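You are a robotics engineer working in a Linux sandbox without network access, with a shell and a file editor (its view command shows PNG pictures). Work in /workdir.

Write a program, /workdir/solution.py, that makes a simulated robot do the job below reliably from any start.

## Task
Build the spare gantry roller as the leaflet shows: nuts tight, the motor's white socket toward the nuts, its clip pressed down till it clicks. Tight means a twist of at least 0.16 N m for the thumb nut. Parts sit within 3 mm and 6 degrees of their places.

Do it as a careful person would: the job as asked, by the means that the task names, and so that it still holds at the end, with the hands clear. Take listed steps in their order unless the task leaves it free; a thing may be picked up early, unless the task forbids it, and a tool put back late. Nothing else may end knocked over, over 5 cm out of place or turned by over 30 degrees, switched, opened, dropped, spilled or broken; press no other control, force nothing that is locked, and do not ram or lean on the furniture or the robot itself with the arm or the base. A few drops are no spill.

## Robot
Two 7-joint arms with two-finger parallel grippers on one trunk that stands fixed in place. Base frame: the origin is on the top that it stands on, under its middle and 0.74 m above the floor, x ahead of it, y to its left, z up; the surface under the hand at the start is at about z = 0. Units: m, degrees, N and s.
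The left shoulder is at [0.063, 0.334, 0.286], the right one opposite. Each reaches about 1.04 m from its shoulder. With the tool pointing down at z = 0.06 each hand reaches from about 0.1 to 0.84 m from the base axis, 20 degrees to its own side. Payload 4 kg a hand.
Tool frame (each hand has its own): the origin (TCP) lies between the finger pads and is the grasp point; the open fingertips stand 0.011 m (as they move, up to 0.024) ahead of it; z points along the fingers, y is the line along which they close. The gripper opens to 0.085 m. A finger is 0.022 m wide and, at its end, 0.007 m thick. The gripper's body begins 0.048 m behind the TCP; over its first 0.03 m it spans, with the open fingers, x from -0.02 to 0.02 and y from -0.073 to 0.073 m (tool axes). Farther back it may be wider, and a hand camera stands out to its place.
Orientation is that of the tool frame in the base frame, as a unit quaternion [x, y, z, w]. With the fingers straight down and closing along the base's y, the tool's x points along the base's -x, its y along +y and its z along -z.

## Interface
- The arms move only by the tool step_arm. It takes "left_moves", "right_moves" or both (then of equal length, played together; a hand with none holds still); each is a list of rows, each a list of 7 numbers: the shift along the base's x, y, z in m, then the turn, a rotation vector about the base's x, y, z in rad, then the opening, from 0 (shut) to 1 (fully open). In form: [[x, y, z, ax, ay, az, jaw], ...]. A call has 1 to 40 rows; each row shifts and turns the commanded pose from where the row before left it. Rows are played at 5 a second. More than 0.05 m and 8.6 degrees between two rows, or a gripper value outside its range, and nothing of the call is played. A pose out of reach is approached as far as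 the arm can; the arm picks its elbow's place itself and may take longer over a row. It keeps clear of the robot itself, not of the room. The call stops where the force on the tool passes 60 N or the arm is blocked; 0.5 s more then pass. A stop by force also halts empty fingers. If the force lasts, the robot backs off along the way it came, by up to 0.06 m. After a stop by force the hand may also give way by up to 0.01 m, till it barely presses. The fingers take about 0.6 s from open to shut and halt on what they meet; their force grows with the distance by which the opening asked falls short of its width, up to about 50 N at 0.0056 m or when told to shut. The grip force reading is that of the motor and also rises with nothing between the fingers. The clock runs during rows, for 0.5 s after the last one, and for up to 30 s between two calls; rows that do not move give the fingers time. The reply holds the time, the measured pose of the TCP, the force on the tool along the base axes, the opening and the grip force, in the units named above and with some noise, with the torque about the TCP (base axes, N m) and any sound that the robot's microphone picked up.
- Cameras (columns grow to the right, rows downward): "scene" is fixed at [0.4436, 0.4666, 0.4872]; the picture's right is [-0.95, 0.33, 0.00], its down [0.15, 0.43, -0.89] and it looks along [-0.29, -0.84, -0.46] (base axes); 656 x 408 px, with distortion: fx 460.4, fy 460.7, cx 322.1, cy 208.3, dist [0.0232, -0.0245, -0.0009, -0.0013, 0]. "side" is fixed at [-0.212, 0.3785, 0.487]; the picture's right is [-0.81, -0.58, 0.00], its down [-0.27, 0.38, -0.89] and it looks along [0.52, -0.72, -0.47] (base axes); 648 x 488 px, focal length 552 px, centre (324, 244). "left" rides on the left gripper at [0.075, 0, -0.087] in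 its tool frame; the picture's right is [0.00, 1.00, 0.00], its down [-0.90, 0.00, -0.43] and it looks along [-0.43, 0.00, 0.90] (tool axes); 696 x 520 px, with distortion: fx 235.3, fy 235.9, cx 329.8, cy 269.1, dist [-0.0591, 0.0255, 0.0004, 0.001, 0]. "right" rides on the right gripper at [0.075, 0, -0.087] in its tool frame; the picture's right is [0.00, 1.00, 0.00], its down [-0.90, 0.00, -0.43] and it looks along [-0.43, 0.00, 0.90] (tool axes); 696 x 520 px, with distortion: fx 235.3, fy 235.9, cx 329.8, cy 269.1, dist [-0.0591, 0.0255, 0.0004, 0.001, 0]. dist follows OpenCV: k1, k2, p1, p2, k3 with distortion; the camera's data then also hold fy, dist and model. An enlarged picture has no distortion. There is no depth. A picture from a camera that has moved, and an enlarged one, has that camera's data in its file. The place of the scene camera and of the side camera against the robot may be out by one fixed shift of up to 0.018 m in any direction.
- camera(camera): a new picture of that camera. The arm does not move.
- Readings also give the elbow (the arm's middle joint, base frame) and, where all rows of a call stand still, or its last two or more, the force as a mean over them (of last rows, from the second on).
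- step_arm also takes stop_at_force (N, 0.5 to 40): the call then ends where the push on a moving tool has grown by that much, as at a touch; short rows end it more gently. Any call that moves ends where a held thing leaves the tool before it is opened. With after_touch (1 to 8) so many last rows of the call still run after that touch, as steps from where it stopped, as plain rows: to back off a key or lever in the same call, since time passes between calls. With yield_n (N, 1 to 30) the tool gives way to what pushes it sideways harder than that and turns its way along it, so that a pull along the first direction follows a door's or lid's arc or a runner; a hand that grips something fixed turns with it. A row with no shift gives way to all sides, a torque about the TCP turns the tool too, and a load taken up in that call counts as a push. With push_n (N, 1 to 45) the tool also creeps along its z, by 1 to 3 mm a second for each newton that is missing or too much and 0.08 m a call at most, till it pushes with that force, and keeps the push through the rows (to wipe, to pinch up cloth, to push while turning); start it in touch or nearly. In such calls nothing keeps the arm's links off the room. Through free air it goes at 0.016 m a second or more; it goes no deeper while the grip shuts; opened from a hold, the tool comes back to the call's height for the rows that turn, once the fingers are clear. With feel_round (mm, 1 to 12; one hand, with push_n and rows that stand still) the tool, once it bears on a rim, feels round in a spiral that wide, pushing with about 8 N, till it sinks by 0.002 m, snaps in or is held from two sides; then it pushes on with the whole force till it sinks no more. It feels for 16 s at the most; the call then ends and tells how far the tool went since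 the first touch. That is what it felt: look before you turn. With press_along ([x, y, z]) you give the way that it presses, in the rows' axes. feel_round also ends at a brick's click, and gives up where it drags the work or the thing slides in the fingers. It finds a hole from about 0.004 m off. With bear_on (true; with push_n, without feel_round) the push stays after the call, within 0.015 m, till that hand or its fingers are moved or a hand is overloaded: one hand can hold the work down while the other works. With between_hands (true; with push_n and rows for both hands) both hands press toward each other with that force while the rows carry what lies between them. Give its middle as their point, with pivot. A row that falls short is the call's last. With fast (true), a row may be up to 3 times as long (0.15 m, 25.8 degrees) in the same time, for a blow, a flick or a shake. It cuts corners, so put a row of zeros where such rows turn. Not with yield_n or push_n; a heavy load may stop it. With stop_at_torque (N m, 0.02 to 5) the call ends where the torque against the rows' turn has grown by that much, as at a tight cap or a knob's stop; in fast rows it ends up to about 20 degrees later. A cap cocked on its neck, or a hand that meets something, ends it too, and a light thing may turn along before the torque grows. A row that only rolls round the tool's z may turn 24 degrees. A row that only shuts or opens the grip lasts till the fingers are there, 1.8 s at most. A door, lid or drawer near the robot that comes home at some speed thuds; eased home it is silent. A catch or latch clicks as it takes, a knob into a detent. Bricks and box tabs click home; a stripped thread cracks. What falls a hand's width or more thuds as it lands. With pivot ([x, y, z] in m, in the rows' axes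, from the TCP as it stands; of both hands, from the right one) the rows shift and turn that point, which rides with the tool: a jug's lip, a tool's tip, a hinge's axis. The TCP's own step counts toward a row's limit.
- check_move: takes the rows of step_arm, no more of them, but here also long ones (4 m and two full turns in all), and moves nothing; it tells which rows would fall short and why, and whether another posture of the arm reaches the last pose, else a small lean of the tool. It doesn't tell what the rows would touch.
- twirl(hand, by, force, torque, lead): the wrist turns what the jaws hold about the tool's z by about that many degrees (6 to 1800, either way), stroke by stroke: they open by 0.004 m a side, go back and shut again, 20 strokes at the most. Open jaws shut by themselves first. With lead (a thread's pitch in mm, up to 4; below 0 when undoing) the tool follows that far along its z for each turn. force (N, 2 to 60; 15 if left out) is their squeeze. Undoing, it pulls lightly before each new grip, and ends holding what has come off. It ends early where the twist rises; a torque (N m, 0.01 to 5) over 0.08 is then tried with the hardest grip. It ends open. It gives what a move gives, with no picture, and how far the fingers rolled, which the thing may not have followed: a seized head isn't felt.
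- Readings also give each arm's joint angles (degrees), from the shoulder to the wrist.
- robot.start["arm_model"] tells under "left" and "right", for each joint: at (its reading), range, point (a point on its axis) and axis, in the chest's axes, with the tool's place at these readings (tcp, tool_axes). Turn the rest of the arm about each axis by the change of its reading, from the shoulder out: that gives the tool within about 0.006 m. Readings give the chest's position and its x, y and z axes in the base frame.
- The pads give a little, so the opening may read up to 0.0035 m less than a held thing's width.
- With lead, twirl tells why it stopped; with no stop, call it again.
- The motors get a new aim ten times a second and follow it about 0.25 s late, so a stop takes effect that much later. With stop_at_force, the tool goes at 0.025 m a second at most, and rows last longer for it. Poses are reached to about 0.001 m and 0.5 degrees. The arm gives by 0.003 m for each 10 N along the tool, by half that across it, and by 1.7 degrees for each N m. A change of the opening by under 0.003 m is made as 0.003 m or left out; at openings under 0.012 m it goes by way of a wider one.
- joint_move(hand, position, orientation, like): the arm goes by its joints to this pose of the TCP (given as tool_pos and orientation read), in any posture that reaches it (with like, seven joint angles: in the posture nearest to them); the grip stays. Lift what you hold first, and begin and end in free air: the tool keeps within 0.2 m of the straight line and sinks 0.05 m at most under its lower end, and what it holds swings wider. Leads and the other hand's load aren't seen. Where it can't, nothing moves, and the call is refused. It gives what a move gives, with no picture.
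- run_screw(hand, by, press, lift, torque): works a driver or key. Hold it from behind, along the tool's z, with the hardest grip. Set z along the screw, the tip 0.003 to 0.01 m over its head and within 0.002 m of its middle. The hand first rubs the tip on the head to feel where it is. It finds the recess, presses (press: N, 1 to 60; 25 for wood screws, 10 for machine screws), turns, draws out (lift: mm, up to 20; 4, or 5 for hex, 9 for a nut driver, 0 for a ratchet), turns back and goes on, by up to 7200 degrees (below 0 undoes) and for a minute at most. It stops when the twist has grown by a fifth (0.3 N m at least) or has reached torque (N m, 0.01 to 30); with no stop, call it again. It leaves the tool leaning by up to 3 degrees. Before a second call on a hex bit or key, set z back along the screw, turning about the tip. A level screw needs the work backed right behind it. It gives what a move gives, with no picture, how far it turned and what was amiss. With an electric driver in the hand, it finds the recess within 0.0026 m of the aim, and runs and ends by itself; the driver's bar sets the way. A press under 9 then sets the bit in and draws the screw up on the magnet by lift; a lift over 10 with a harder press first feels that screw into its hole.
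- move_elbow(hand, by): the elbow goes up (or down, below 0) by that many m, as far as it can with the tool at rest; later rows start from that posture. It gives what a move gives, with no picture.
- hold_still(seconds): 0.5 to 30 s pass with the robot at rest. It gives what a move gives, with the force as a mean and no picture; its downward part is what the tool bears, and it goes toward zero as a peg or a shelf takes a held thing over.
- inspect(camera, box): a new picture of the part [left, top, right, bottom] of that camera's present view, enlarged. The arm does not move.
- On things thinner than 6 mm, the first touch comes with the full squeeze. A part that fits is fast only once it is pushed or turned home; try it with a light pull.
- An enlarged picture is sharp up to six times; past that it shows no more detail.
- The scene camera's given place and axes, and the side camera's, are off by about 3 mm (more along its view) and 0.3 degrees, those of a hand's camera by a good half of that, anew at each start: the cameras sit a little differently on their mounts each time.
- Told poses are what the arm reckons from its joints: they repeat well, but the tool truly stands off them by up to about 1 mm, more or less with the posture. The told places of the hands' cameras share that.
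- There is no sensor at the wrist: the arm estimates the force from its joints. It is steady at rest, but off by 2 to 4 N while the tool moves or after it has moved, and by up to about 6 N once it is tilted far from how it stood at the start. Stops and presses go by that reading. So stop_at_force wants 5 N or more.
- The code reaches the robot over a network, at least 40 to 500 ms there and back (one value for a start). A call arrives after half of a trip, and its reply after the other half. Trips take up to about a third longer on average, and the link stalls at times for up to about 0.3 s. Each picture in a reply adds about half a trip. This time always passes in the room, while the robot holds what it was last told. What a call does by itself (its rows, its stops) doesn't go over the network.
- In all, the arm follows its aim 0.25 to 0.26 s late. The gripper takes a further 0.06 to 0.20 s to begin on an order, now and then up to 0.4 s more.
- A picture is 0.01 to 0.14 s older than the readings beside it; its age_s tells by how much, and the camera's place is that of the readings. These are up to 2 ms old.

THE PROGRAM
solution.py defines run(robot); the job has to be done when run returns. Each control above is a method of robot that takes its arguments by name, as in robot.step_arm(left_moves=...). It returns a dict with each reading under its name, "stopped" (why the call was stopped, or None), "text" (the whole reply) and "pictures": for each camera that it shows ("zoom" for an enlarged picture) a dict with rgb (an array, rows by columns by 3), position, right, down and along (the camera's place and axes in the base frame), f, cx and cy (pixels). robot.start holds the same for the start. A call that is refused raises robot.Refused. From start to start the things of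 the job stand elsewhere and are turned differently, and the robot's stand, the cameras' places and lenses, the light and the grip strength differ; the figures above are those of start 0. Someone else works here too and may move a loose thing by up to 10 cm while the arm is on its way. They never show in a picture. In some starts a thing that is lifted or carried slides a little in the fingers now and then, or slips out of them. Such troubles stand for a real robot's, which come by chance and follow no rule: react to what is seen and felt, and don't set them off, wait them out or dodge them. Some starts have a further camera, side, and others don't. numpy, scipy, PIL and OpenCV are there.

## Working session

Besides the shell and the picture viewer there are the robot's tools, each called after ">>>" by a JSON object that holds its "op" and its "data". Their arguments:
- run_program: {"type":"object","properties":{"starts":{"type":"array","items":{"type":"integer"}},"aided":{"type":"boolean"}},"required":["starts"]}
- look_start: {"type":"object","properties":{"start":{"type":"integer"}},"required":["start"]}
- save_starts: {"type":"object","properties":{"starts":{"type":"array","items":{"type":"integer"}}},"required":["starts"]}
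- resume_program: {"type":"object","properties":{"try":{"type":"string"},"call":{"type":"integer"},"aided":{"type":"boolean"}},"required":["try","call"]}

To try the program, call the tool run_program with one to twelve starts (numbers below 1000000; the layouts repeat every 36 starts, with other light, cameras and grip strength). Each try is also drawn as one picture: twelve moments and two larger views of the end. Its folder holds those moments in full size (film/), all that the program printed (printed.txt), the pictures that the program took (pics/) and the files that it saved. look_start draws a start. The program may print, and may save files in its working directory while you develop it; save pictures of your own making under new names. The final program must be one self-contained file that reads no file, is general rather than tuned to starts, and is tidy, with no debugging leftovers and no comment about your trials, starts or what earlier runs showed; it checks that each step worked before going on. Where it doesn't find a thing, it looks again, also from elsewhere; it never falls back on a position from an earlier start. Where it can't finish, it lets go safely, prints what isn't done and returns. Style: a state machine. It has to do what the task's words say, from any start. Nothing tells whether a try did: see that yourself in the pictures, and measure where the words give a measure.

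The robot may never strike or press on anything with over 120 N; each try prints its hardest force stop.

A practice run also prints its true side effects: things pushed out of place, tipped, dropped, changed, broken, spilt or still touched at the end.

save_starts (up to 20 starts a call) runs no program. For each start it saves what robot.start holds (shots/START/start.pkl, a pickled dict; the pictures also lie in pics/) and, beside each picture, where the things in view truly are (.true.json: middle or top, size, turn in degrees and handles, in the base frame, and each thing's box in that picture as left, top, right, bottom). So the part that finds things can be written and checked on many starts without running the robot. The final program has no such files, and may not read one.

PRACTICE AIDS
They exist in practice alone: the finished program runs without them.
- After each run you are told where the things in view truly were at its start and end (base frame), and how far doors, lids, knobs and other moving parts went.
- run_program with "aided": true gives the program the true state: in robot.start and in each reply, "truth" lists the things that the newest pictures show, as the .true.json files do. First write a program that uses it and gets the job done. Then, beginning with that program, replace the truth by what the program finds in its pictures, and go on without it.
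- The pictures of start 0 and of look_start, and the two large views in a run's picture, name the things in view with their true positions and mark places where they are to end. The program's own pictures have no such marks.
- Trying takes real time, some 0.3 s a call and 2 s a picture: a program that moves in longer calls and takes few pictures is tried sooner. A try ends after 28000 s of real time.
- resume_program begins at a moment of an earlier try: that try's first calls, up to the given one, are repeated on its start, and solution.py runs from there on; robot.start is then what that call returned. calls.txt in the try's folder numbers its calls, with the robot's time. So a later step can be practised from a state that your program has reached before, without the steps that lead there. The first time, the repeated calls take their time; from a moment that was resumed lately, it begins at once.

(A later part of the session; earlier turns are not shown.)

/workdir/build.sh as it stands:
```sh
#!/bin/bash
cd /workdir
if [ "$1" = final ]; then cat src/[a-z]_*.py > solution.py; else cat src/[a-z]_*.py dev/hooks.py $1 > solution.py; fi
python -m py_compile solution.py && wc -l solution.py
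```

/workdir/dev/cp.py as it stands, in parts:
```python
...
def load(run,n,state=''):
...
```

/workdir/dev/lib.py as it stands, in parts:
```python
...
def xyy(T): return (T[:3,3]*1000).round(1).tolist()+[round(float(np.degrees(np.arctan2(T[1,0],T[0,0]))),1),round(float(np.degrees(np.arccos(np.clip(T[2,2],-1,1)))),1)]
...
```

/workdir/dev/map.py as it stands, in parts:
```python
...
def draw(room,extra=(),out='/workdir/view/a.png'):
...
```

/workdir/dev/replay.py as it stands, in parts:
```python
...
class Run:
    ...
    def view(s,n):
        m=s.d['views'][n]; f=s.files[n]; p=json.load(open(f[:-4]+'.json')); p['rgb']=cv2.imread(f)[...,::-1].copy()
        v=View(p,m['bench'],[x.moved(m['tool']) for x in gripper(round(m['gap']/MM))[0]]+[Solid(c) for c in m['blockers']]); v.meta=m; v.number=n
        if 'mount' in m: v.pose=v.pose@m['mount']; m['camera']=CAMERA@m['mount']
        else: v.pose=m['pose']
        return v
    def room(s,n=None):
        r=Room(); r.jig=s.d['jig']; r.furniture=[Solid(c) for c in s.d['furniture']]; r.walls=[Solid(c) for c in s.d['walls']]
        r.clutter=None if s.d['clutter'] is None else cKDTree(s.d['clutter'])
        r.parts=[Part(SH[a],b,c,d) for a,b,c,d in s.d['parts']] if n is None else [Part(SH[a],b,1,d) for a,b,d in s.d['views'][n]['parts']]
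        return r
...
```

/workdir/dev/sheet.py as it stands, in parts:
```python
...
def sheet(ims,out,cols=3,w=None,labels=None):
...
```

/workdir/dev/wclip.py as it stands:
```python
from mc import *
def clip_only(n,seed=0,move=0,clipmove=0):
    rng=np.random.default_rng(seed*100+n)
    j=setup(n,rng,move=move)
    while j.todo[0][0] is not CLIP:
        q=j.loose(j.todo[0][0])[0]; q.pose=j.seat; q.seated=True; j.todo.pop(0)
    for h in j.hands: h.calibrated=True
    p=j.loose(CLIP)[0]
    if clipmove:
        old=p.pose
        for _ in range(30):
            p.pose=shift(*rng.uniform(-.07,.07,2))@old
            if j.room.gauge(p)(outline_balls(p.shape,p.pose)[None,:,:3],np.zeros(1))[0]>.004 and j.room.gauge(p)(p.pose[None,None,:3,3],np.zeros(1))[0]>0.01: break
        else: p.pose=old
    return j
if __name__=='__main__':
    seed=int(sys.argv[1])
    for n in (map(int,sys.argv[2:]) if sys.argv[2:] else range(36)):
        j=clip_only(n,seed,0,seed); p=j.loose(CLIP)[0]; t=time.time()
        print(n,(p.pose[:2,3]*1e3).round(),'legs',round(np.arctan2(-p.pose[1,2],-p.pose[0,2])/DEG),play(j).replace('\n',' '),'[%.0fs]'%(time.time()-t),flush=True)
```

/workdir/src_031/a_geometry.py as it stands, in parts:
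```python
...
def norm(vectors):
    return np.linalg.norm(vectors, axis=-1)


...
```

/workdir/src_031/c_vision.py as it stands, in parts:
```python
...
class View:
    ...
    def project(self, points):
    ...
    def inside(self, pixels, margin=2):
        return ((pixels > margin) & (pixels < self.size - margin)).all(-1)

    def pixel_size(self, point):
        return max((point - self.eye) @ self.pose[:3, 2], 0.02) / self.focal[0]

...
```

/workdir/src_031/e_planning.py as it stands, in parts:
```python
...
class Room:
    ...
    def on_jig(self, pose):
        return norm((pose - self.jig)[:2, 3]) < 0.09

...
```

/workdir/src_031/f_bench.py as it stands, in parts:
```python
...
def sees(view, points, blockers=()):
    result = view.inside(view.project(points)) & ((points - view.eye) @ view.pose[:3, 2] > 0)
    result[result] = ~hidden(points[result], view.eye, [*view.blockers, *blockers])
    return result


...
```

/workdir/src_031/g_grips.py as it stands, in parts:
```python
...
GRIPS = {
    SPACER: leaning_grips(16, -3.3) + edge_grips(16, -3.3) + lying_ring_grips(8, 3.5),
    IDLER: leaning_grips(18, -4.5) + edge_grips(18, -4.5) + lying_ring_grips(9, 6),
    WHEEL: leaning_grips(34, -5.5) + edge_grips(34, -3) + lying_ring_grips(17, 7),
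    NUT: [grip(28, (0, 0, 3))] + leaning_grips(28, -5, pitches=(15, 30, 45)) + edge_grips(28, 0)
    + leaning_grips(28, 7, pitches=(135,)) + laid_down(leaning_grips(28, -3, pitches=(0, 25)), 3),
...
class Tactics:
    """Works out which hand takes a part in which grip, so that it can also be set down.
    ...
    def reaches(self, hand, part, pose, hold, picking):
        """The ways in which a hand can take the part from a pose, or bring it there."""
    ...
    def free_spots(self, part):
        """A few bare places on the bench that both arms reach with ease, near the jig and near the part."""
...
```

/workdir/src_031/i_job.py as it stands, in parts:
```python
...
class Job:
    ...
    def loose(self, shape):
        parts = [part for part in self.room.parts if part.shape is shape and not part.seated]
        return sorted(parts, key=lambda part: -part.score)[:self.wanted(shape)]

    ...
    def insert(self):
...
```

>>> {"op": "run_program", "data": {"starts": [111,116,118,120,123,128,135]}}

```text
start 111: the program ran to its end; ended at 1816 s after 761 calls; force stops 0; side effects: none; picture: runs/032_start111/film.png
truly, at the start (base frame, m): spacer middle [0.462, 0.136, 0.005], turned -115.0 degrees; spacer middle [0.427, 0.062, 0.005], turned -155.0 degrees; grooved wheel middle [0.222, 0.114, 0.007], turned 111.0 degrees; spacer middle [0.046, 0.132, 0.005], turned 176.0 degrees; grooved wheel middle [0.309, 0.229, 0.007], turned 157.0 degrees; spacer middle [0.178, -0.1, 0.005], turned -132.0 degrees; spacer middle [0.248, 0.166, 0.005], turned -14.0 degrees; grooved wheel middle [0.334, 0.352, 0.007], turned 64.0 degrees; belt idler middle [0.425, 0.201, 0.006], turned -166.0 degrees; belt idler middle [0.079, 0.055, 0.006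], turned -67.0 degrees; motor plate middle [0.375, -0.2, 0.019], turned 14.0 degrees; stepper motor middle [0.245, -0.52, 0.038], turned -109.0 degrees; thumb nut middle [0.518, -0.405, 0.009], turned -84.0 degrees; thumb nut middle [0.181, -0.291, 0.009], turned 17.0 degrees; thumb nut middle [0.266, -0.311, 0.009], turned -158.0 degrees; motor clip middle [0.387, -0.505, 0.01], turned 106.0 degrees
truly, at the end (base frame, m): grooved wheel middle [0.282, 0.012, 0.033], turned 98.0 degrees; spacer middle [0.282, 0.013, 0.045], turned 133.0 degrees; grooved wheel middle [0.23, -0.03, 0.033], turned -12.0 degrees; grooved wheel middle [0.281, -0.071, 0.033], turned 138.0 degrees; belt idler middle [0.308, -0.016, 0.037], turned -175.0 degrees; belt idler middle [0.308, -0.044, 0.037], turned 158.0 degrees; motor plate middle [0.284, -0.029, 0.061], turned -90.0 degrees; stepper motor middle [0.245, -0.52, 0.038], turned -109.0 degrees; thumb nut middle [0.337, -0.037, 0.066], turned -18.0 degrees; thumb nut middle [0.315, -0.037, 0.074], turned 22.0 degrees; thumb nut middle [0.281, 0.012, 0.073], turned 169.0 degrees; motor clip middle [0.387, -0.505, 0.01], turned 106.0 degrees; red fuse middle [0.305, 0.435, 0.014], turned -90.0 degrees; fuse holder middle [0.305, 0.455, 0.006], turned -90.0 degrees; yellow fuse middle [0.305, 0.475, 0.014], turned -90.0 degrees; fan middle [0.38, 0.425, 0.008], turned -82.0 degrees
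bring: dropped on purpose
bring: dropped on purpose
bring: dropped on purpose
pick: the right arm was stopped: stopped in row 6 (right hand): the held thing left the tool; the commanded pose is now the measured one
choose: no way to take the wheel
bring: dropped on purpose
approach: the spacer is not where it was
bring: dropped on purpose
bring: dropped on purpose
seek: no nut is to be seen
bring: dropped on purpose
seek: no nut is to be seen
seek: no nut is to be seen
seek: no nut is to be seen
seek: no nut is to be seen
choose: no way to take the nut
seek: no nut is to be seen
seek: no nut is to be seen
seek: no nut is to be seen
seek: no nut is to be seen
seek: no nut is to be seen
seek: no nut is to be seen
Not done: nut, nut, motor, clip

start 116: the program ran to its end; ended at 1384 s after 598 calls; force stops 0; side effects: none; picture: runs/032_start116/film.png
truly, at the start (base frame, m): spacer middle [0.225, 0.086, 0.005], turned 172.0 degrees; spacer middle [0.226, 0.196, 0.005], turned -49.0 degrees; grooved wheel middle [0.298, 0.157, 0.007], turned 125.0 degrees; spacer middle [0.234, 0.137, 0.005], turned 49.0 degrees; spacer middle [0.131, 0.044, 0.005], turned 147.0 degrees; grooved wheel middle [0.299, 0.078, 0.007], turned 50.0 degrees; spacer middle [0.366, 0.291, 0.005], turned -165.0 degrees; spacer middle [0.21, -0.159, 0.005], turned -74.0 degrees; grooved wheel middle [0.456, 0.195, 0.007], turned -144.0 degrees; belt idler middle [0.184, 0.258, 0.006], turned 136.0 degrees; belt idler middle [0.399, 0.144, 0.006], turned 75.0 degrees; motor plate middle [0.228, -0.275, 0.024], turned 92.0 degrees; stepper motor middle [0.183, -0.52, 0.038], turned -132.0 degrees; thumb nut middle [0.492, -0.416, 0.009], turned -146.0 degrees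; thumb nut middle [0.089, -0.432, 0.009], turned -101.0 degrees; thumb nut middle [0.065, -0.162, 0.009], turned 142.0 degrees
truly, at the end (base frame, m): spacer middle [0.231, 0.012, 0.021], turned 11.0 degrees; spacer middle [0.179, -0.03, 0.021], turned -50.0 degrees; grooved wheel middle [0.23, -0.072, 0.033], turned 94.0 degrees; spacer middle [0.23, -0.072, 0.021], turned 19.0 degrees; spacer middle [0.231, -0.071, 0.045], turned 14.0 degrees; grooved wheel middle [0.23, 0.013, 0.033], turned 63.0 degrees; spacer middle [0.231, 0.013, 0.045], turned -163.0 degrees; spacer middle [0.179, -0.03, 0.045], turned -67.0 degrees; grooved wheel middle [0.179, -0.03, 0.033], turned -113.0 degrees; belt idler middle [0.257, -0.043, 0.037], turned 84.0 degrees; belt idler middle [0.257, -0.015, 0.037], turned 45.0 degrees; motor plate middle [0.233, -0.029, 0.061], turned -90.0 degrees; stepper motor middle [0.183, -0.52, 0.038], turned -132.0 degrees; thumb nut middle [0.231, 0.013, 0.073], turned 76.0 degrees; thumb nut middle [0.231, -0.071, 0.073], turned -137.0 degrees; thumb nut middle [0.371, 0.231, 0.014], turned -45.0 degrees
bring: dropped on purpose
bring: dropped on purpose
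verify: the spacer is not on its seat
bring: dropped on purpose
bring: dropped on purpose
bring: dropped on purpose
bring: dropped on purpose
bring: dropped on purpose
approach: the nut is not where it was
Not done: nut, motor, clip

start 118: the program ran to its end; ended at 1957 s after 855 calls; force stops 0; side effects: none; picture: runs/032_start118/film.png
truly, at the start (base frame, m): spacer middle [0.406, -0.196, 0.005], turned 15.0 degrees; spacer middle [0.31, -0.019, 0.005], turned 13.0 degrees; grooved wheel middle [0.295, 0.193, 0.007], turned 77.0 degrees; spacer middle [0.18, -0.17, 0.005], turned 93.0 degrees; spacer middle [0.075, 0.006, 0.005], turned -96.0 degrees; grooved wheel middle [0.339, 0.034, 0.007], turned -86.0 degrees; spacer middle [0.414, -0.108, 0.005], turned -69.0 degrees; spacer middle [0.218, 0.252, 0.005], turned 108.0 degrees; grooved wheel middle [0.238, 0.013, 0.007], turned -179.0 degrees; belt idler middle [0.175, 0.021, 0.006], turned 113.0 degrees; belt idler middle [0.265, 0.063, 0.006], turned 149.0 degrees; motor plate middle [0.204, -0.334, 0.019], turned -10.0 degrees; stepper motor middle [0.163, -0.607, 0.038], turned -66.0 degrees; thumb nut middle [0.421, -0.272, 0.009], turned -49.0 degrees; thumb nut middle [0.435, -0.428, 0.009], turned 34.0 degrees; thumb nut middle [0.429, -0.574, 0.009], turned -91.0 degrees
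truly, at the end (base frame, m): spacer middle [0.229, -0.13, 0.045], turned 158.0 degrees; spacer middle [0.281, -0.089, 0.021], turned 13.0 degrees; grooved wheel middle [0.229, -0.131, 0.033], turned 80.0 degrees; spacer middle [0.229, -0.13, 0.021], turned 108.0 degrees; spacer middle [0.281, -0.089, 0.045], turned -52.0 degrees; grooved wheel middle [0.281, -0.088, 0.033], turned -100.0 degrees; spacer middle [0.28, -0.172, 0.021], turned -69.0 degrees; spacer middle [0.28, -0.173, 0.045], turned -53.0 degrees; grooved wheel middle [0.28, -0.173, 0.033], turned -174.0 degrees; belt idler middle [0.307, -0.145, 0.037], turned -114.0 degrees; belt idler middle [0.307, -0.117, 0.037], turned 135.0 degrees; motor plate middle [0.283, -0.131, 0.061], turned -90.0 degrees; stepper motor middle [0.163, -0.607, 0.038], turned -66.0 degrees; thumb nut middle [0.281, -0.089, 0.073], turned -86.0 degrees; thumb nut middle [0.316, -0.241, 0.013], turned -16.0 degrees; thumb nut middle [0.28, -0.173, 0.073], turned 151.0 degrees
bring: dropped on purpose
bring: dropped on purpose
bring: dropped on purpose
bring: dropped on purpose
bring: dropped on purpose
bring: dropped on purpose
bring: dropped on purpose
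approach: the spacer is not where it was
bring: dropped on purpose
bring: dropped on purpose
bring: dropped on purpose
seek: no nut is to be seen
approach: the nut is not where it was
seek: no nut is to be seen
seek: no nut is to be seen
seek: no nut is to be seen
seek: no nut is to be seen
seek: no nut is to be seen
seek: no nut is to be seen
approach: the nut is not where it was
seek: no nut is to be seen
seek: no nut is to be seen
Not done: nut, motor, clip

start 120: the program ran to its end; ended at 1129 s after 559 calls; force stops 0; side effects: none; picture: runs/032_start120/film.png
truly, at the start (base frame, m): spacer middle [0.432, 0.035, 0.005], turned 149.0 degrees; spacer middle [0.094, -0.114, 0.005], turned 104.0 degrees; grooved wheel middle [0.278, 0.156, 0.007], turned 31.0 degrees; spacer middle [0.081, -0.077, 0.005], turned -129.0 degrees; spacer middle [0.382, 0.129, 0.005], turned 171.0 degrees; grooved wheel middle [0.334, 0.091, 0.007], turned -5.0 degrees; spacer middle [0.134, 0.297, 0.005], turned -158.0 degrees; spacer middle [0.268, 0.267, 0.005], turned -24.0 degrees; grooved wheel middle [0.073, 0.211, 0.007], turned 62.0 degrees; belt idler middle [0.22, 0.186, 0.006], turned -1.0 degrees; belt idler middle [0.29, 0.212, 0.006], turned 33.0 degrees; motor plate middle [0.318, -0.199, 0.024], turned -125.0 degrees; stepper motor middle [0.403, -0.274, 0.024], turned -3.0 degrees; thumb nut middle [0.044, -0.233, 0.009], turned 58.0 degrees; thumb nut middle [0.186, -0.286, 0.009], turned -101.0 degrees; thumb nut middle [0.419, -0.156, 0.009], turned -98.0 degrees
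truly, at the end (base frame, m): spacer middle [0.282, -0.072, 0.045], turned -113.0 degrees; spacer middle [0.014, 0.058, 0.007], turned 102.0 degrees; grooved wheel middle [0.281, -0.072, 0.033], turned -14.0 degrees; spacer middle [0.23, -0.031, 0.021], turned -174.0 degrees; spacer middle [0.282, 0.012, 0.021], turned 171.0 degrees; grooved wheel middle [0.281, 0.012, 0.033], turned 23.0 degrees; spacer middle [0.281, 0.011, 0.045], turned 165.0 degrees; spacer middle [0.282, -0.072, 0.021], turned -39.0 degrees; grooved wheel middle [0.23, -0.03, 0.033], turned 49.0 degrees; belt idler middle [0.308, -0.044, 0.037], turned -17.0 degrees; belt idler middle [0.308, -0.017, 0.037], turned 68.0 degrees; motor plate middle [0.318, -0.199, 0.024], turned -125.0 degrees; stepper motor middle [0.403, -0.274, 0.024], turned -3.0 degrees; thumb nut middle [0.044, -0.233, 0.009], turned 58.0 degrees; thumb nut middle [0.186, -0.286, 0.009], turned -101.0 degrees; thumb nut middle [0.419, -0.156, 0.009], turned -98.0 degrees
bring: dropped on purpose
pick: the fingers did not get the idler
bring: dropped on purpose
bring: dropped on purpose
bring: dropped on purpose
bring: dropped on purpose
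bring: dropped on purpose
bring: dropped on purpose
choose: no way to take the spacer
choose: no way to take the spacer
choose: no way to take the spacer
choose: no way to take the spacer
choose: no way to take the spacer
approach: the spacer is not where it was
approach: the spacer is not where it was
approach: the spacer is not where it was
choose: no way to take the spacer
approach: the spacer is not where it was
approach: the spacer is not where it was
choose: no way to take the spacer
choose: no way to take the spacer
Not done: spacer, plate, nut, nut, nut, motor, clip

start 123: the program ran to its end; ended at 1718 s after 679 calls; force stops 0; side effects: none; picture: runs/032_start123/film.png
truly, at the start (base frame, m): spacer middle [0.278, 0.284, 0.005], turned -25.0 degrees; spacer middle [0.236, 0.187, 0.005], turned 17.0 degrees; grooved wheel middle [0.288, 0.126, 0.007], turned 128.0 degrees; spacer middle [0.34, 0.221, 0.005], turned 128.0 degrees; spacer middle [0.391, -0.124, 0.005], turned -153.0 degrees; grooved wheel middle [0.102, 0.019, 0.007], turned 11.0 degrees; spacer middle [0.409, 0.101, 0.005], turned 84.0 degrees; spacer middle [0.189, 0.064, 0.005], turned -3.0 degrees; grooved wheel middle [0.386, 0.285, 0.007], turned 160.0 degrees; belt idler middle [0.11, 0.251, 0.006], turned 77.0 degrees; belt idler middle [0.363, 0.11, 0.006], turned 1.0 degrees; motor plate middle [0.299, -0.19, 0.025], turned -178.0 degrees; stepper motor middle [0.337, -0.344, 0.038], turned 51.0 degrees; thumb nut middle [0.232, -0.313, 0.009], turned -133.0 degrees; thumb nut middle [0.453, -0.43, 0.009], turned -84.0 degrees; thumb nut middle [0.501, -0.319, 0.009], turned 21.0 degrees
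truly, at the end (base frame, m): 
bring: dropped on purpose
bring: dropped on purpose
bring: dropped on purpose
bring: dropped on purpose
bring: dropped on purpose
bring: dropped on purpose
seek: no wheel is to be seen
seek: no wheel is to be seen
pick: the fingers did not get the wheel
pick: the fingers met something
bring: dropped on purpose
bring: dropped on purpose
bring: dropped on purpose
bring: dropped on purpose
bring: dropped on purpose
Not done: nut, motor, clip

start 128: the program ran to its end; ended at 1051 s after 289 calls; force stops 0; side effects: none; picture: runs/032_start128/film.png
truly, at the start (base frame, m): spacer middle [0.167, 0.154, 0.005], turned 31.0 degrees; spacer middle [0.099, 0.065, 0.005], turned -108.0 degrees; grooved wheel middle [0.212, 0.208, 0.007], turned 123.0 degrees; spacer middle [0.386, 0.286, 0.005], turned 20.0 degrees; spacer middle [0.261, 0.115, 0.005], turned -178.0 degrees; grooved wheel middle [0.112, 0.244, 0.007], turned 175.0 degrees; spacer middle [0.098, -0.093, 0.005], turned -22.0 degrees; spacer middle [0.345, 0.023, 0.005], turned -40.0 degrees; grooved wheel middle [0.213, 0.091, 0.007], turned -151.0 degrees; belt idler middle [0.288, 0.294, 0.006], turned -121.0 degrees; belt idler middle [0.182, 0.268, 0.006], turned 137.0 degrees; motor plate middle [0.28, -0.203, 0.023], turned -147.0 degrees; stepper motor middle [0.357, -0.347, 0.038], turned 112.0 degrees; thumb nut middle [0.037, -0.412, 0.009], turned 107.0 degrees; thumb nut middle [0.141, -0.236, 0.009], turned 43.0 degrees; thumb nut middle [0.518, -0.378, 0.009], turned -70.0 degrees
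truly, at the end (base frame, m): spacer middle [0.11, 0.13, 0.005], turned 58.0 degrees; spacer middle [0.231, -0.072, 0.021], turned -115.0 degrees; grooved wheel middle [0.212, 0.208, 0.007], turned 123.0 degrees; spacer middle [0.361, 0.235, 0.007], turned -2.0 degrees; spacer middle [0.231, 0.011, 0.021], turned -118.0 degrees; grooved wheel middle [0.112, 0.244, 0.007], turned 175.0 degrees; spacer middle [0.098, -0.093, 0.005], turned -22.0 degrees; spacer middle [0.373, -0.07, 0.007], turned -180.0 degrees; grooved wheel middle [0.213, 0.091, 0.007], turned -151.0 degrees; belt idler middle [0.257, -0.016, 0.037], turned -97.0 degrees; belt idler middle [0.258, -0.044, 0.037], turned -9.0 degrees; motor plate middle [0.28, -0.203, 0.023], turned -147.0 degrees; stepper motor middle [0.357, -0.347, 0.038], turned 112.0 degrees; thumb nut middle [0.037, -0.412, 0.009], turned 107.0 degrees; thumb nut middle [0.141, -0.236, 0.009], turned 43.0 degrees; thumb nut middle [0.518, -0.378, 0.009], turned -70.0 degrees
bring: dropped on purpose
bring: dropped on purpose
bring: dropped on purpose
bring: the right arm was stopped: stopped (right hand): the held thing left the tool; the commanded pose is now the measured one
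Not done: spacer, wheel, wheel, wheel, spacer, spacer, spacer, plate, nut, nut, nut, motor, clip

start 135: the program ran to its end; ended at 2100 s after 901 calls; force stops 0; side effects: none; picture: runs/032_start135/film.png
truly, at the start (base frame, m): spacer middle [0.27, 0.028, 0.005], turned 167.0 degrees; spacer middle [0.111, 0.081, 0.005], turned -168.0 degrees; grooved wheel middle [0.203, 0.293, 0.007], turned 153.0 degrees; spacer middle [0.222, 0.031, 0.005], turned -15.0 degrees; spacer middle [0.439, 0.253, 0.005], turned 106.0 degrees; grooved wheel middle [0.387, 0.175, 0.007], turned -166.0 degrees; spacer middle [0.314, 0.016, 0.005], turned -168.0 degrees; spacer middle [0.15, -0.022, 0.005], turned -179.0 degrees; grooved wheel middle [0.409, 0.062, 0.007], turned 9.0 degrees; belt idler middle [0.183, 0.041, 0.006], turned -119.0 degrees; belt idler middle [0.309, 0.065, 0.006], turned -46.0 degrees; motor plate middle [0.421, -0.396, 0.011], turned -135.0 degrees; stepper motor middle [0.226, -0.361, 0.038], turned -36.0 degrees; thumb nut middle [0.363, -0.524, 0.009], turned 20.0 degrees; thumb nut middle [0.134, -0.16, 0.009], turned -162.0 degrees; thumb nut middle [0.364, -0.187, 0.009], turned -33.0 degrees
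truly, at the end (base frame, m): spacer middle [0.229, -0.081, 0.045], turned 172.0 degrees; spacer middle [0.229, -0.081, 0.021], turned 173.0 degrees; grooved wheel middle [0.28, -0.123, 0.033], turned -146.0 degrees; spacer middle [0.281, -0.123, 0.021], turned 154.0 degrees; spacer middle [0.281, -0.039, 0.045], turned 107.0 degrees; grooved wheel middle [0.281, -0.039, 0.033], turned -162.0 degrees; spacer middle [0.281, -0.039, 0.021], turned 52.0 degrees; spacer middle [0.28, -0.123, 0.045], turned -158.0 degrees; grooved wheel middle [0.229, -0.081, 0.033], turned -12.0 degrees; belt idler middle [0.307, -0.095, 0.037], turned -113.0 degrees; belt idler middle [0.307, -0.067, 0.037], turned -78.0 degrees; motor plate middle [0.284, -0.081, 0.061], turned -90.0 degrees; stepper motor middle [0.226, -0.361, 0.038], turned -36.0 degrees; thumb nut middle [0.281, -0.039, 0.073], turned -13.0 degrees; thumb nut middle [0.281, -0.123, 0.073], turned 126.0 degrees; thumb nut middle [0.328, -0.076, 0.025], turned -54.0 degrees
bring: dropped on purpose
bring: dropped on purpose
bring: dropped on purpose
pick: the fingers met something
bring: dropped on purpose
bring: dropped on purpose
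bring: dropped on purpose
bring: dropped on purpose
pick: the fingers did not get the wheel
bring: dropped on purpose
bring: dropped on purpose
bring: dropped on purpose
seek: no nut is to be seen
bring: dropped on purpose
seek: no nut is to be seen
seek: no nut is to be seen
choose: no way to take the nut
seek: no nut is to be seen
seek: no nut is to be seen
seek: no nut is to be seen
choose: no way to take the nut
choose: no way to take the nut
seek: no nut is to be seen
seek: no nut is to be seen
seek: no nut is to be seen
seek: no nut is to be seen
seek: no nut is to be seen
seek: no nut is to be seen
Not done: nut, motor, clip
```

```bash
cd /workdir; ./build.sh; dev/sum.sh 032_start128; dev/sum.sh 032_start116 | tail -22;  dev/sum.sh 032_start123 | tail -22
```

```text
2466 solution.py
--- /workdir/runs/032_start128
#29 idler/r/p-15/c13 
#38 t107.9 r115 heard: thud T[-0.03, -0.13, 0.16]
#39 t109.4 r116 DROP idler  [236.5, 286.8, 107.6, 134.2, 24.3]
#40 t110.9 r117 == seek
#49 idler/r/p0/c7 #62 idler/r/p45/c42 
#71 t182.9 r183 heard: thud T[-0.27, -0.23, 0.08]
#72 t184.2 r184 DROP idler over [313.3, -24.4, 101.4, -30.1, 3.3]
#73 t185.8 r185 == seek
#81 idler/r/p0/c16 #94 spacer/r/p0/c24 
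#104 t259.8 r268 DROP spacer over [297.7, -12.6, 100.2, -119.4, 9.9]
#105 t261.3 r268 == seek
#113 spacer/r/p0/c72 ASIDE #116 spacer/r/p0/c69 ASIDE (held spacer [-3.  -0.1  3.9  0.3 -0.  -0.1] sup0.82 col0.29 seen0.41) #126 spacer/r/p-30/c24 #139 spacer/r/p-15/c16 #151 spacer/r/p0/c143 ASIDE #161 spacer/r/p0/c145 ASIDE #172 spacer/r/p0/c138 ASIDE #182 spacer/r/p0/c138 ASIDE #192 spacer/r/p0/c150 ASIDE #202 spacer/r/p0/c145 ASIDE 
#208 t676.8 r1051 TROUBLE in bring : the right arm was stopped: stopped (right hand): the held thing left the tool; the commanded pose is now the measured one
#210 t679.4 r1053 == seek
#218 spacer/r/p0/c138 ASIDE #229 spacer/r/p0/c146 ASIDE #239 spacer/r/p0/c147 ASIDE #249 spacer/r/p0/c139 ASIDE #259 spacer/r/p0/c146 ASIDE #269 spacer/r/p0/c138 ASIDE #279 spacer/r/p0/c141 ASIDE 
#289 t1051.0 r1810 == give_up
#289 t1051.0 r1810 MAXRSS 467
 #289 t1051.0 r1810
#267 t562.1 r592 == seek
#271 spacer/r/p0/c16 #284 spacer/l/p0/c104 ASIDE #305 spacer/r/p45/c43 #308 spacer/r/p45/c33 (seat [0. 0. 0. 0. 0. 0.] sup0.00 seen0.00) (feel) #322 plate/l/p0/c39 
#336 t724.8 r757 DROP plate over [193.2, -104.6, 104.4, 0.1, 13.6]
#337 t726.2 r758 == seek
#341 plate/l/p0/c9 (feel) #355 nut/l/p0/c5 
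#363 t780.9 r840 heard: thud
#364 t782.3 r842 DROP nut  [113.8, -155.1, 112.2, 49.1, 29.9]
#365 t783.8 r843 == seek
#378 nut/r/p0/c14 #394 nut/r/p-45/c55 ASIDE #413 nut/r/p0/c5 
#420 t928.3 r1053 heard: thud
#421 t929.7 r1054 DROP nut  [291.6, 147.7, 97.6, -150.2, 0.2]
#422 t931.1 r1054 == seek
#426 nut/r/p0/c4 #439 nut/l/p0/c163 ASIDE (locate nut [213.3, -301.5, 13.2, -51.8, 90.0] [-0.2  1.1 -0.6 -0.1 -0.1  0. ] sup0.53 col0.71 seen1.00) #451 nut/l/p25/c159 ASIDE #462 nut/l/p0/c153 ASIDE (locate nut [389.4, 228.3, 13.1, -90.3, 89.9] [-0.3 -1.3 -0.5  0.1 -0.  -0.3] sup0.52 col0.67 seen1.00) #472 nut/l/p0/c168 ASIDE (locate nut [370.2, 209.5, 12.4, 135.2, 89.7] [ 0.5 -0.1 -1.2 -0.2 -0.2  0.2] sup0.55 col0.67 seen1.00) #482 nut/l/p25/c160 ASIDE #492 nut/r/p0/c163 ASIDE (locate nut [268.4, 289.9, 13.4, -179.6, 90.0] [-1.1  0.5 -0.2  0.  -0.   0.4] sup0.49 col0.65 seen1.00) #505 nut/r/p-25/c158 ASIDE #515 nut/r/p0/c150 ASIDE (locate nut [289.4, 169.1, 12.7, 44.6, 89.9] [-0.4 -0.3 -0.9 -0.1  0.1 -0.4] sup0.47 col0.64 seen1.00) 
#517 t1178.4 r1353 TROUBLE in approach : the nut is not where it was
#517 t1178.4 r1353 == seek
#539 nut/l/p25/c158 ASIDE #551 nut/l/p0/c163 ASIDE (locate nut [290.6, 168.9, 13.4, 0.7, 90.0] [ 0.8 -0.5 -0.2 -0.   0.   0.7] sup0.51 col0.65 seen1.00) 
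#554 t1275.4 r1510 == drag
#557 t1287.7 r1522 == seek
#567 nut/l/p0/c153 ASIDE (locate nut [322.4, 169.5, 12.6, -0.6, 89.4] [ 1.   0.5 -0.7  0.   0.6  1.5] sup0.54 col0.66 seen1.00) #578 nut/l/p-25/c164 ASIDE #588 nut/l/p0/c158 ASIDE (locate nut [249.9, 149.1, 11.5, -179.7, 89.5] [-0.  -0.2 -2.1  0.  -0.5  0.3] sup0.53 col0.64 seen1.00) 
#598 t1383.5 r1630 == give_up
#598 t1383.5 r1630 MAXRSS 483
 #598 t1383.5 r1630
#339 t821.3 r845 == seek
#343 wheel/r/p0/c16 #356 spacer/r/p0/c17 #369 spacer/r/p0/c18 #381 spacer/l/p-45/c59 
#400 t983.5 r994 DROP spacer  [135.5, -133.0, 82.2, -70.9, 65.9]
#401 t985.0 r994 == seek
#405 spacer/l/p0/c71 ASIDE #416 spacer/l/p45/c35 #431 plate/l/p0/c8 
#440 t1084.0 r1098 heard: thud
#441 t1085.5 r1099 DROP plate  [362.5, -197.9, 121.7, -88.2, 8.0]
#442 t1087.2 r1100 == seek
#446 plate/l/p0/c7 #459 nut/l/p0/c6 
#469 t1148.1 r1168 DROP nut over [317.4, 54.3, 112.5, 120.5, 20.8]
#470 t1149.8 r1169 == seek
#498 nut/r/p0/c14 #512 nut/r/p0/c10 
#523 t1292.3 r1409 heard: thud
#524 t1294.0 r1410 DROP nut  [501.5, -319.3, 99.2, 123.2, 0.1]
#525 t1295.8 r1411 == seek
#529 nut/r/p0/c11 #543 nut/l/p0/c182 ASIDE 
#546 t1351.6 r1498 == drag
#549 t1364.2 r1510 == seek
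#553 nut/l/p-135/c166 ASIDE #565 nut/l/p-135/c155 ASIDE #575 nut/l/p-135/c166 ASIDE #585 nut/l/p-135/c166 ASIDE #599 nut/l/p-135/c157 ASIDE #609 nut/l/p-135/c157 ASIDE #619 nut/l/p-135/c151 ASIDE #629 nut/l/p135/c162 ASIDE #639 nut/l/p135/c154 ASIDE #649 nut/l/p135/c151 ASIDE #659 nut/l/p135/c165 ASIDE (held nut [ 0.8  0.1 -2.6 -0.2 -0.4  0.2] sup0.71 col0.73 seen0.98) #669 nut/l/p135/c150 ASIDE 
#679 t1717.5 r1862 == give_up
#679 t1717.5 r1862 MAXRSS 429
 #679 t1717.5 r1862
```

```bash
cd /workdir && cat dev/cp.py dev/w6.py dev/map.py; ls runs/032_start128/cp_1[3-6]* runs/032_start116/cp_4[2-6]* runs/032_start123/cp_5[3-6]*
```

```text
"""loads a checkpoint offline"""
import sys,glob,types
sys.path.insert(0,'/workdir/dev')
from lib import *
import lib
def load(run,n,state=''):
    src=open('/workdir/dev/hooks.py').read()
    g=lib.__dict__
    exec(src[src.index('def _named'):src.index('def _save')].replace("and v.__module__ == Job.__module__","and v.__module__ == Job.__module__"),g)
    import pickle,io,zlib
    named=g['_named']()
    robot=types.SimpleNamespace(start={},Refused=Exception)
    class U(pickle.Unpickler):
        def persistent_load(s,k): return {'robot':robot,'none':None,'dict':{}}[k[0]] if len(k)==1 else named[k]
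    f=sorted(glob.glob(f'/workdir/runs/{run}*/cp_{n}_{state}*.z'))[0]
    job,state,n=U(io.BytesIO(zlib.decompress(open(f,'rb').read()))).load()
    job.room.__dict__.setdefault('tried',[])
    return job
from wclip import *
def explain(j,p):
    T=Tactics(j.planner,{h:0 for h in j.hands}); cl=j.room.gauge(p)
    print([ (s.corners.min(0).round(2),s.corners.max(0).round(2)) for s in j.room.walls])
    for g in GRIPS[p.shape]:
        for tw in twins(p.shape,p.pose):
            tool=tw@g.pose
            if lean_of(tool)>STEEPEST: continue
            balls = np.vstack([gripper(round(gap / MM))[1][::2] for gap in (g.opening, g.width)] + [WRIST_BALLS])
            hover=shift(z=.075)@tool
            s='p%d lean %.0f hc %.1f'%(g.pitch,lean_of(tool),j.planner.hand_cost(cl,tool,hover,balls))
            for h in j.hands:
                low,sw=h.arm.postures(tool)
                if not len(low): s+=' | %s none span %.0f'%(h.name,1e3*norm(tool[:3,3]-tool[:3,2]*h.arm.wrist-h.arm.shoulder)); continue
                high,reached=h.arm.solve(low,hover)
                slack=np.minimum(h.arm.slack(low),h.arm.slack(high))
                c,r=h.arm.balls(low,WRIST_BALLS[3:7])
                fr=np.array([[cl(c[i:i+1,k:k+1],r[k:k+1])[0] for k in range(c.shape[1])] for i in range(len(c))])
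                b=fr.min(1).argmax()
                s+=' | %s slack %.0f free %.0f ball %d %s'%(h.name,slack[b],fr[b].min()*1e3,fr[b].argmin(),reached[b])
            print(s)
if __name__=='__main__':
    j=clip_only(int(sys.argv[1]),int(sys.argv[2]),0,int(sys.argv[2])); explain(j,j.loose(CLIP)[0])
from lib import *
from scipy.spatial import ConvexHull
def draw(room,extra=(),out='/workdir/view/a.png'):
    im=np.full((900,1400,3),255,np.uint8)
    px=lambda p:np.c_[700-p[:,1]*900,780-p[:,0]*900].astype(np.int32)
    if room.clutter is not None:
        for p,z in zip(px(room.clutter.data),room.clutter.data[:,2]): cv2.circle(im,tuple(map(int,p)),1,(0,int(z*4000),255),-1)
    for col,S in (((0,0,0),room.small_things()),((200,0,0),room.tall_things()+room.walls),((0,160,0),extra)):
        for s in S: q=s.corners[:,:2]; cv2.polylines(im,[px(q[ConvexHull(q).vertices])],True,col,1)
    cv2.imwrite(out,im)
runs/032_start116/cp_421_recover.z
runs/032_start116/cp_422_seek.z
runs/032_start116/cp_426_choose.z
runs/032_start116/cp_433_aim.z
runs/032_start116/cp_439_choose.z
runs/032_start116/cp_447_aim.z
runs/032_start116/cp_451_choose.z
runs/032_start116/cp_458_aim.z
runs/032_start116/cp_462_choose.z
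runs/032_start116/cp_468_aim.z
runs/032_start123/cp_537_aim.z
runs/032_start123/cp_543_choose.z
runs/032_start123/cp_549_seek.z
runs/032_start123/cp_553_choose.z
runs/032_start123/cp_561_aim.z
runs/032_start123/cp_565_choose.z
runs/032_start128/cp_133_aim.z
runs/032_start128/cp_139_choose.z
runs/032_start128/cp_145_aim.z
runs/032_start128/cp_151_choose.z
runs/032_start128/cp_157_aim.z
runs/032_start128/cp_161_choose.z
runs/032_start128/cp_168_aim.z
```

```bash
cd /workdir && cat > /tmp/t.py <<'E'
import sys; sys.path.insert(0,'/workdir/dev')
from cp import *
from map import draw
for run,n in (('032_start128',151),('032_start116',451),('032_start123',565)):
    j=load(run,n,'choose'); sh=j.todo[0][0]
    print(run,'seat',xyy(j.seat),[(p.shape.name,xyy(p.pose),round(p.score,2)) for p in j.room.parts if not p.seated and (p.shape is sh or j.room.on_jig(p.pose))])
    p=j.loose(sh)[0]
    T=Tactics(j.planner,{h:0 for h in j.hands})
    for g in GRIPS[sh]:
        a=[len(T.reaches(h,p,p.pose,g,True)) for h in j.hands]; b=[len(T.reaches(h,p,j.seat,g,False)) for h in j.hands]
        print('p%d w%.0f'%(g.pitch,g.width*1e3),a,b,end=' | ')
    print()
    c=j.room.clutter.data; k=norm((c-j.room.jig[:3,3])[:,:2])<.15; print('clutter near jig',k.sum(),c[k].max(0) if k.any() else '')
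    print('spots',T.free_spots(p))
    if n==151: draw(j.room)
E
python /tmp/t.py
```

```text
032_start128 seat [178.9, -30.7, 21.0, 0.1, 0.0] [('motor', [210.4, -17.2, 20.9, 49.6, 91.9], np.float64(0.45)), ('spacer', [385.7, 285.0, 4.7, 0.2, 0.0], np.float64(0.72)), ('spacer', [166.5, 153.3, 4.8, 0.4, 0.1], np.float64(0.61)), ('spacer', [370.4, -70.5, 7.5, 90.0, 90.0], np.float64(0.69)), ('spacer', [97.7, -94.3, 4.5, 0.2, 0.1], np.float64(0.65))]
p-45 w16 [7, 5] [0, 0] | p-30 w16 [13, 9] [0, 0] | p-15 w16 [24, 14] [0, 0] | p0 w16 [24, 24] [0, 0] | p15 w16 [24, 14] [0, 0] | p30 w16 [16, 11] [0, 0] | p45 w16 [10, 6] [0, 0] | p0 w16 [24, 24] [0, 0] | p0 w16 [24, 24] [0, 0] | p45 w16 [0, 0] [0, 0] | p-45 w16 [0, 0] [0, 0] | p-25 w16 [0, 0] [0, 0] | p0 w16 [0, 0] [0, 0] | p25 w16 [0, 0] [0, 0] | p0 w16 [0, 0] [0, 0] | p0 w16 [0, 0] [0, 0] | p-25 w9 [0, 0] [0, 0] | p0 w9 [0, 0] [0, 0] | p25 w9 [0, 0] [0, 0] | p0 w9 [0, 0] [0, 0] | p0 w9 [0, 0] [0, 0] | 
clutter near jig 165 [ 0.2466 -0.1587  0.042 ]
spots [array([0.37  , 0.2495, 0.0001]), array([0.2901, 0.1494, 0.    ]), array([ 0.3703, -0.0105,  0.    ])]
032_start116 seat [178.8, -30.9, 67.1, 0.1, 0.0] [('nut', [330.6, -170.5, 13.6, -90.0, 90.0], np.float64(0.86))]
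p0 w28 [0, 0] [14, 14] | p-45 w28 [0, 0] [11, 10] | p-30 w28 [0, 0] [13, 11] | p-15 w28 [0, 0] [14, 14] | p15 w28 [0, 0] [14, 14] | p30 w28 [0, 0] [14, 12] | p45 w28 [0, 0] [11, 12] | p0 w28 [0, 0] [14, 14] | p0 w28 [0, 0] [14, 14] | p-135 w28 [0, 0] [0, 0] | p135 w28 [0, 0] [0, 0] | p-25 w28 [1, 1] [0, 0] | p0 w28 [1, 1] [0, 0] | p25 w28 [1, 1] [0, 0] | 
clutter near jig 0 
spots [array([0.2899, 0.1494, 0.    ]), array([ 0.3306, -0.1705, -0.    ]), array([ 0.3897,  0.2297, -0.    ])]
032_start123 seat [229.6, -29.8, 67.1, -0.0, 0.0] [('nut', [301.1, 170.2, 8.9, -120.0, 180.0], np.float64(0.71))]
p0 w28 [0, 0] [14, 14] | p-45 w28 [0, 0] [11, 11] | p-30 w28 [0, 0] [18, 15] | p-15 w28 [0, 0] [14, 14] | p15 w28 [0, 0] [14, 14] | p30 w28 [0, 0] [18, 15] | p45 w28 [0, 0] [13, 13] | p0 w28 [0, 0] [14, 14] | p0 w28 [0, 0] [14, 14] | p-135 w28 [12, 9] [0, 0] | p135 w28 [9, 6] [0, 0] | p-25 w28 [0, 0] [0, 0] | p0 w28 [0, 0] [0, 0] | p25 w28 [0, 0] [0, 0] | 
clutter near jig 66 [ 0.2689 -0.1665  0.022 ]
spots [array([ 0.3011,  0.1702, -0.0001]), array([ 0.3811,  0.2702, -0.0001]), array([ 0.1811,  0.1502, -0.0001])]
```

```bash
cd /workdir && dev/sum.sh 032_start118 | tail -28 | cut -c1-260; grep "^parts" runs/032_start118/log.txt | tail -5 | cut -c1-300;  grep "^parts" runs/032_start128/log.txt | cut -c1-700 | head -4; cat dev/evalf.py
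```

```text
#497 t1103.6 r1296 == drag
#500 t1115.9 r1309 == seek
#534 t1189.9 r1463 TROUBLE in seek : no nut is to be seen
#534 t1189.9 r1463 == seek
#565 nut/r/p0/c164 ASIDE (locate nut [315.9, -244.0, 14.2, -129.8, 89.8] [ 1.  -0.3  0.5 -0.1 -0.1 41.6] sup0.23 col1.00 seen1.00) 
#568 t1278.4 r1611 TROUBLE in approach : the nut is not where it was
#568 t1278.4 r1611 == seek
#598 t1352.3 r1765 TROUBLE in seek : no nut is to be seen
#598 t1352.3 r1765 == seek
#632 t1434.7 r1878 TROUBLE in seek : no nut is to be seen
#632 t1434.7 r1878 == seek
#662 t1508.7 r1986 TROUBLE in seek : no nut is to be seen
#662 t1508.7 r1986 == seek
#696 t1587.0 r2116 TROUBLE in seek : no nut is to be seen
#696 t1587.0 r2116 == seek
#730 t1679.0 r2233 TROUBLE in seek : no nut is to be seen
#730 t1679.0 r2233 == seek
#762 t1754.8 r2334 TROUBLE in seek : no nut is to be seen
#762 t1754.8 r2334 == seek
#784 nut/r/p0/c163 ASIDE (locate nut [315.6, -242.0, 13.7, 69.6, 90.3] [ -0.4  -0.2  -0.5  -0.   -0.2 -27.8] sup0.37 col0.88 seen1.00) #787 nut/r/p0/c163 ASIDE (locate nut [314.3, -243.2, 13.8, -175.1, 89.8] [-1.3 -1.2  0.1  0.3 -0.4  8.2] sup0.31 col1.00 seen
#791 t1821.4 r2427 TROUBLE in approach : the nut is not where it was
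#791 t1821.4 r2427 == seek
#824 t1884.5 r2523 TROUBLE in seek : no nut is to be seen
#824 t1884.5 r2523 == seek
#854 t1956.4 r2609 TROUBLE in seek : no nut is to be seen
#854 t1956.4 r2609 == give_up
#854 t1956.4 r2609 MAXRSS 386
 #854 t1956.4 r2609
parts plate 204,-336,16/8 0.84; nut 428,-574,10/0 0.76; clip 332,-439,11/89 0.85; nut 420,-272,9/0 0.60; nut 434,-427,9/0 0.73; motor 164,-607,28/0 0.81; spacer 477,-53,7/89 0.85
parts nut 428,-574,10/0 0.76; clip 332,-439,11/89 0.85; nut 434,-427,9/0 0.73; motor 164,-607,28/0 0.81; nut 302,-90,65/0 0.63
parts nut 428,-574,10/0 0.76; clip 332,-439,11/89 0.85; motor 164,-607,28/0 0.81; nut 304,-228,13/90 0.63
parts clip 332,-439,11/89 0.85; motor 164,-607,28/0 0.81; nut 314,-243,13/89 0.42
parts clip 332,-439,11/89 0.85; motor 164,-607,28/0 0.81; nut 316,-241,14/90 0.42
parts wheel 212,90,6/0 0.77; idler 181,266,6/0 0.66; plate 278,-201,20/7 0.86; nut 141,-236,9/0 0.80; motor 210,-17,20/91 0.45; spacer 98,-93,4/0 0.63; idler 287,293,7/0 0.70; spacer 385,285,4/0 0.72; wheel 211,207,6/0 0.76; wheel 111,243,7/0 0.81; spacer 99,64,5/0 0.60; spacer 166,153,4/0 0.61; spacer 260,113,4/0 0.68; spacer 345,22,4/0 0.69; motor 353,-347,27/0 0.76; nut 516,-377,9/0 0.69; nut 36,-411,10/0 0.71; clip 397,-427,11/90 0.87
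parts wheel 212,90,6/0 0.77; plate 278,-201,20/7 0.86; nut 141,-236,9/0 0.80; motor 210,-17,20/91 0.45; spacer 98,-93,4/0 0.63; spacer 385,285,4/0 0.72; wheel 211,207,6/0 0.76; wheel 111,243,7/0 0.81; spacer 99,64,5/0 0.60; spacer 166,153,4/0 0.61; spacer 260,113,4/0 0.68; spacer 345,22,4/0 0.69; motor 353,-347,27/0 0.76; nut 516,-377,9/0 0.69; nut 36,-411,10/0 0.71; clip 397,-427,11/90 0.87; idler 195,268,8/90 0.61; idler 329,427,8/90 0.42; idler 287,293,7/0 0.80
parts wheel 212,90,6/0 0.77; plate 278,-201,20/7 0.86; nut 141,-236,9/0 0.80; motor 210,-17,20/91 0.45; spacer 98,-93,4/0 0.63; spacer 385,285,4/0 0.72; wheel 211,207,6/0 0.76; wheel 111,243,7/0 0.81; spacer 99,64,5/0 0.60; spacer 166,153,4/0 0.61; spacer 260,113,4/0 0.68; spacer 345,22,4/0 0.69; motor 353,-347,27/0 0.76; nut 516,-377,9/0 0.69; nut 36,-411,10/0 0.71; clip 397,-427,11/90 0.87; idler 329,427,8/90 0.42; idler 289,-43,21/0 0.70
parts wheel 212,90,6/0 0.77; plate 278,-201,20/7 0.86; nut 141,-236,9/0 0.80; motor 210,-17,20/91 0.45; spacer 385,285,4/0 0.72; wheel 211,207,6/0 0.76; wheel 111,243,7/0 0.81; spacer 99,64,5/0 0.60; spacer 166,153,4/0 0.61; spacer 260,113,4/0 0.68; motor 353,-347,27/0 0.76; nut 516,-377,9/0 0.69; nut 36,-411,10/0 0.71; clip 397,-427,11/90 0.87; idler 329,427,8/90 0.42; spacer 291,25,21/89 0.69; spacer 97,-94,4/0 0.65
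"""scores of fallen parts and of ghosts in seek pictures"""
from fallen import *
def evaluate(run,sh,p,count=8):
    r=Run(run); p=np.array(p)*MM; out=[]; gh=[]
    for v in views_of(r,p,count):
        room=r.room(v.number); room.parts=[q for q in room.parts if q.seated or q.shape is not sh]
        parts=[]; n=len(room.parts); room.parts=[q for q in room.parts if not is_gone(v,q,room)]; gh+=['gone']*(n-len(room.parts))
        for level in (0,.014):
            for q in recognise(v,[sh],room,True,level): parts=merged(parts,q)
        true=[q for q in parts if norm((q.pose[:3,3]-p)[:2])<.006]
        out.append('%.2f%s(%.0f)'%(true[0].score,'L' if not is_upright(true[0].pose) else 'U',norm(true[0].pose[:3,3]-p)*1e3) if true else '-')
        gh+=['%.2f@%d,%d'%(q.score,*(carry(inverse(room.jig),q.pose[:3,3])*1e3)[:2]) for q in parts if q not in true and (q.score<.62 or has_tipped(sh,q.pose))]
    print(run,sh.name,' '.join(out),'| ghosts',' '.join(gh),flush=True)
if __name__=='__main__':
    for c in CASES: evaluate(*c)
```

```bash
cd /workdir && cat dev/fallen.py | head -30; cat > /tmp/t.py <<'E'
import sys; sys.path.insert(0,'/workdir/dev')
from replay import *
r=Run('032_start118'); p=np.array([.316,-.241,.0135]); ims=[];lab=[]
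for n in sorted(r.files):
    if n>500 and r.d['views'][n]['zoom']:
        v=r.view(n)
        if sees(v,p[None])[0] and v.inside(v.project(p[None]),40)[0]:
            u=v.project(p[None])[0].astype(int); k=int(.04/v.pixel_size(p))
            im=cv2.copyMakeBorder(v.rgb,k,k,k,k,cv2.BORDER_CONSTANT)[u[1]:u[1]+2*k,u[0]:u[0]+2*k]
            ims.append(cv2.resize(im,(300,300))); lab.append(n)
print(lab)
sheet(ims[:18],'/workdir/view/a.png',6,w=300,labels=lab[:18])
E
python /tmp/t.py
```

```text
from replay import *
CASES=[('030_start69',IDLER,(270,130,20)),('030_start53',IDLER,(210,248,20)),('030_start68',IDLER,(331,-63,8)),('030_start59',NUT,(405,-135,14)),
('030_start50',SPACER,(273,160,7)),('030_start37',SPACER,(228,-188,11)),('030_start72',IDLER,(122,-335,6))]
def views_of(r,p,count=3):
    L=open(r.dir+'/log.txt').read().split('\n'); last=0; n=0
    for l in L:
        if l.startswith('#'): n=int(l.split()[0][1:])
        if l.startswith('DROP') or 'left the tool' in l or 'did not get' in l: last=n
    out=[]
    for n in sorted(r.files):
        if n>last and r.d['views'][n]['zoom']:
            v=r.view(n)
            if sees(v,p[None])[0] and v.inside(v.project(p[None]),30)[0]: out.append(v)
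            if len(out)==count: break
    return out
if __name__=='__main__':
    ims=[];lab=[]
    for run,sh,p in CASES:
        r=Run(run); p=np.array(p)*MM
        vs=views_of(r,p)
        for v in vs+[None]*(3-len(vs)):
            if v is None: ims.append(np.zeros((260,260,3),np.uint8)); lab.append(''); continue
            u=v.project(p); s=v.pixel_size(p); k=int(.035/s)
            im=cv2.getRectSubPix((255*(v.rgb/255)**.75).astype(np.uint8),(2*k,2*k),tuple(map(float,u)))
            ims.append(cv2.resize(im,(260,260),interpolation=cv2.INTER_CUBIC)); lab.append('%s #%d %.2f'%(run[9:],v.number,s*1e3))
    order=[i*3+j for j in range(3) for i in range(len(CASES))]
    sheet([ims[i] for i in order],'/workdir/view/a.png',len(CASES),labels=[lab[i] for i in order])
[504, 505, 508, 512, 513, 514, 537, 540, 549, 568, 572, 575, 579, 581, 597, 605, 609, 630, 638, 646, 665, 669, 674, 678, 694, 702, 708, 730, 736, 742, 756, 765, 768, 773, 783, 787, 789, 791, 795, 798, 802, 806, 809, 827, 830, 835, 845]
```

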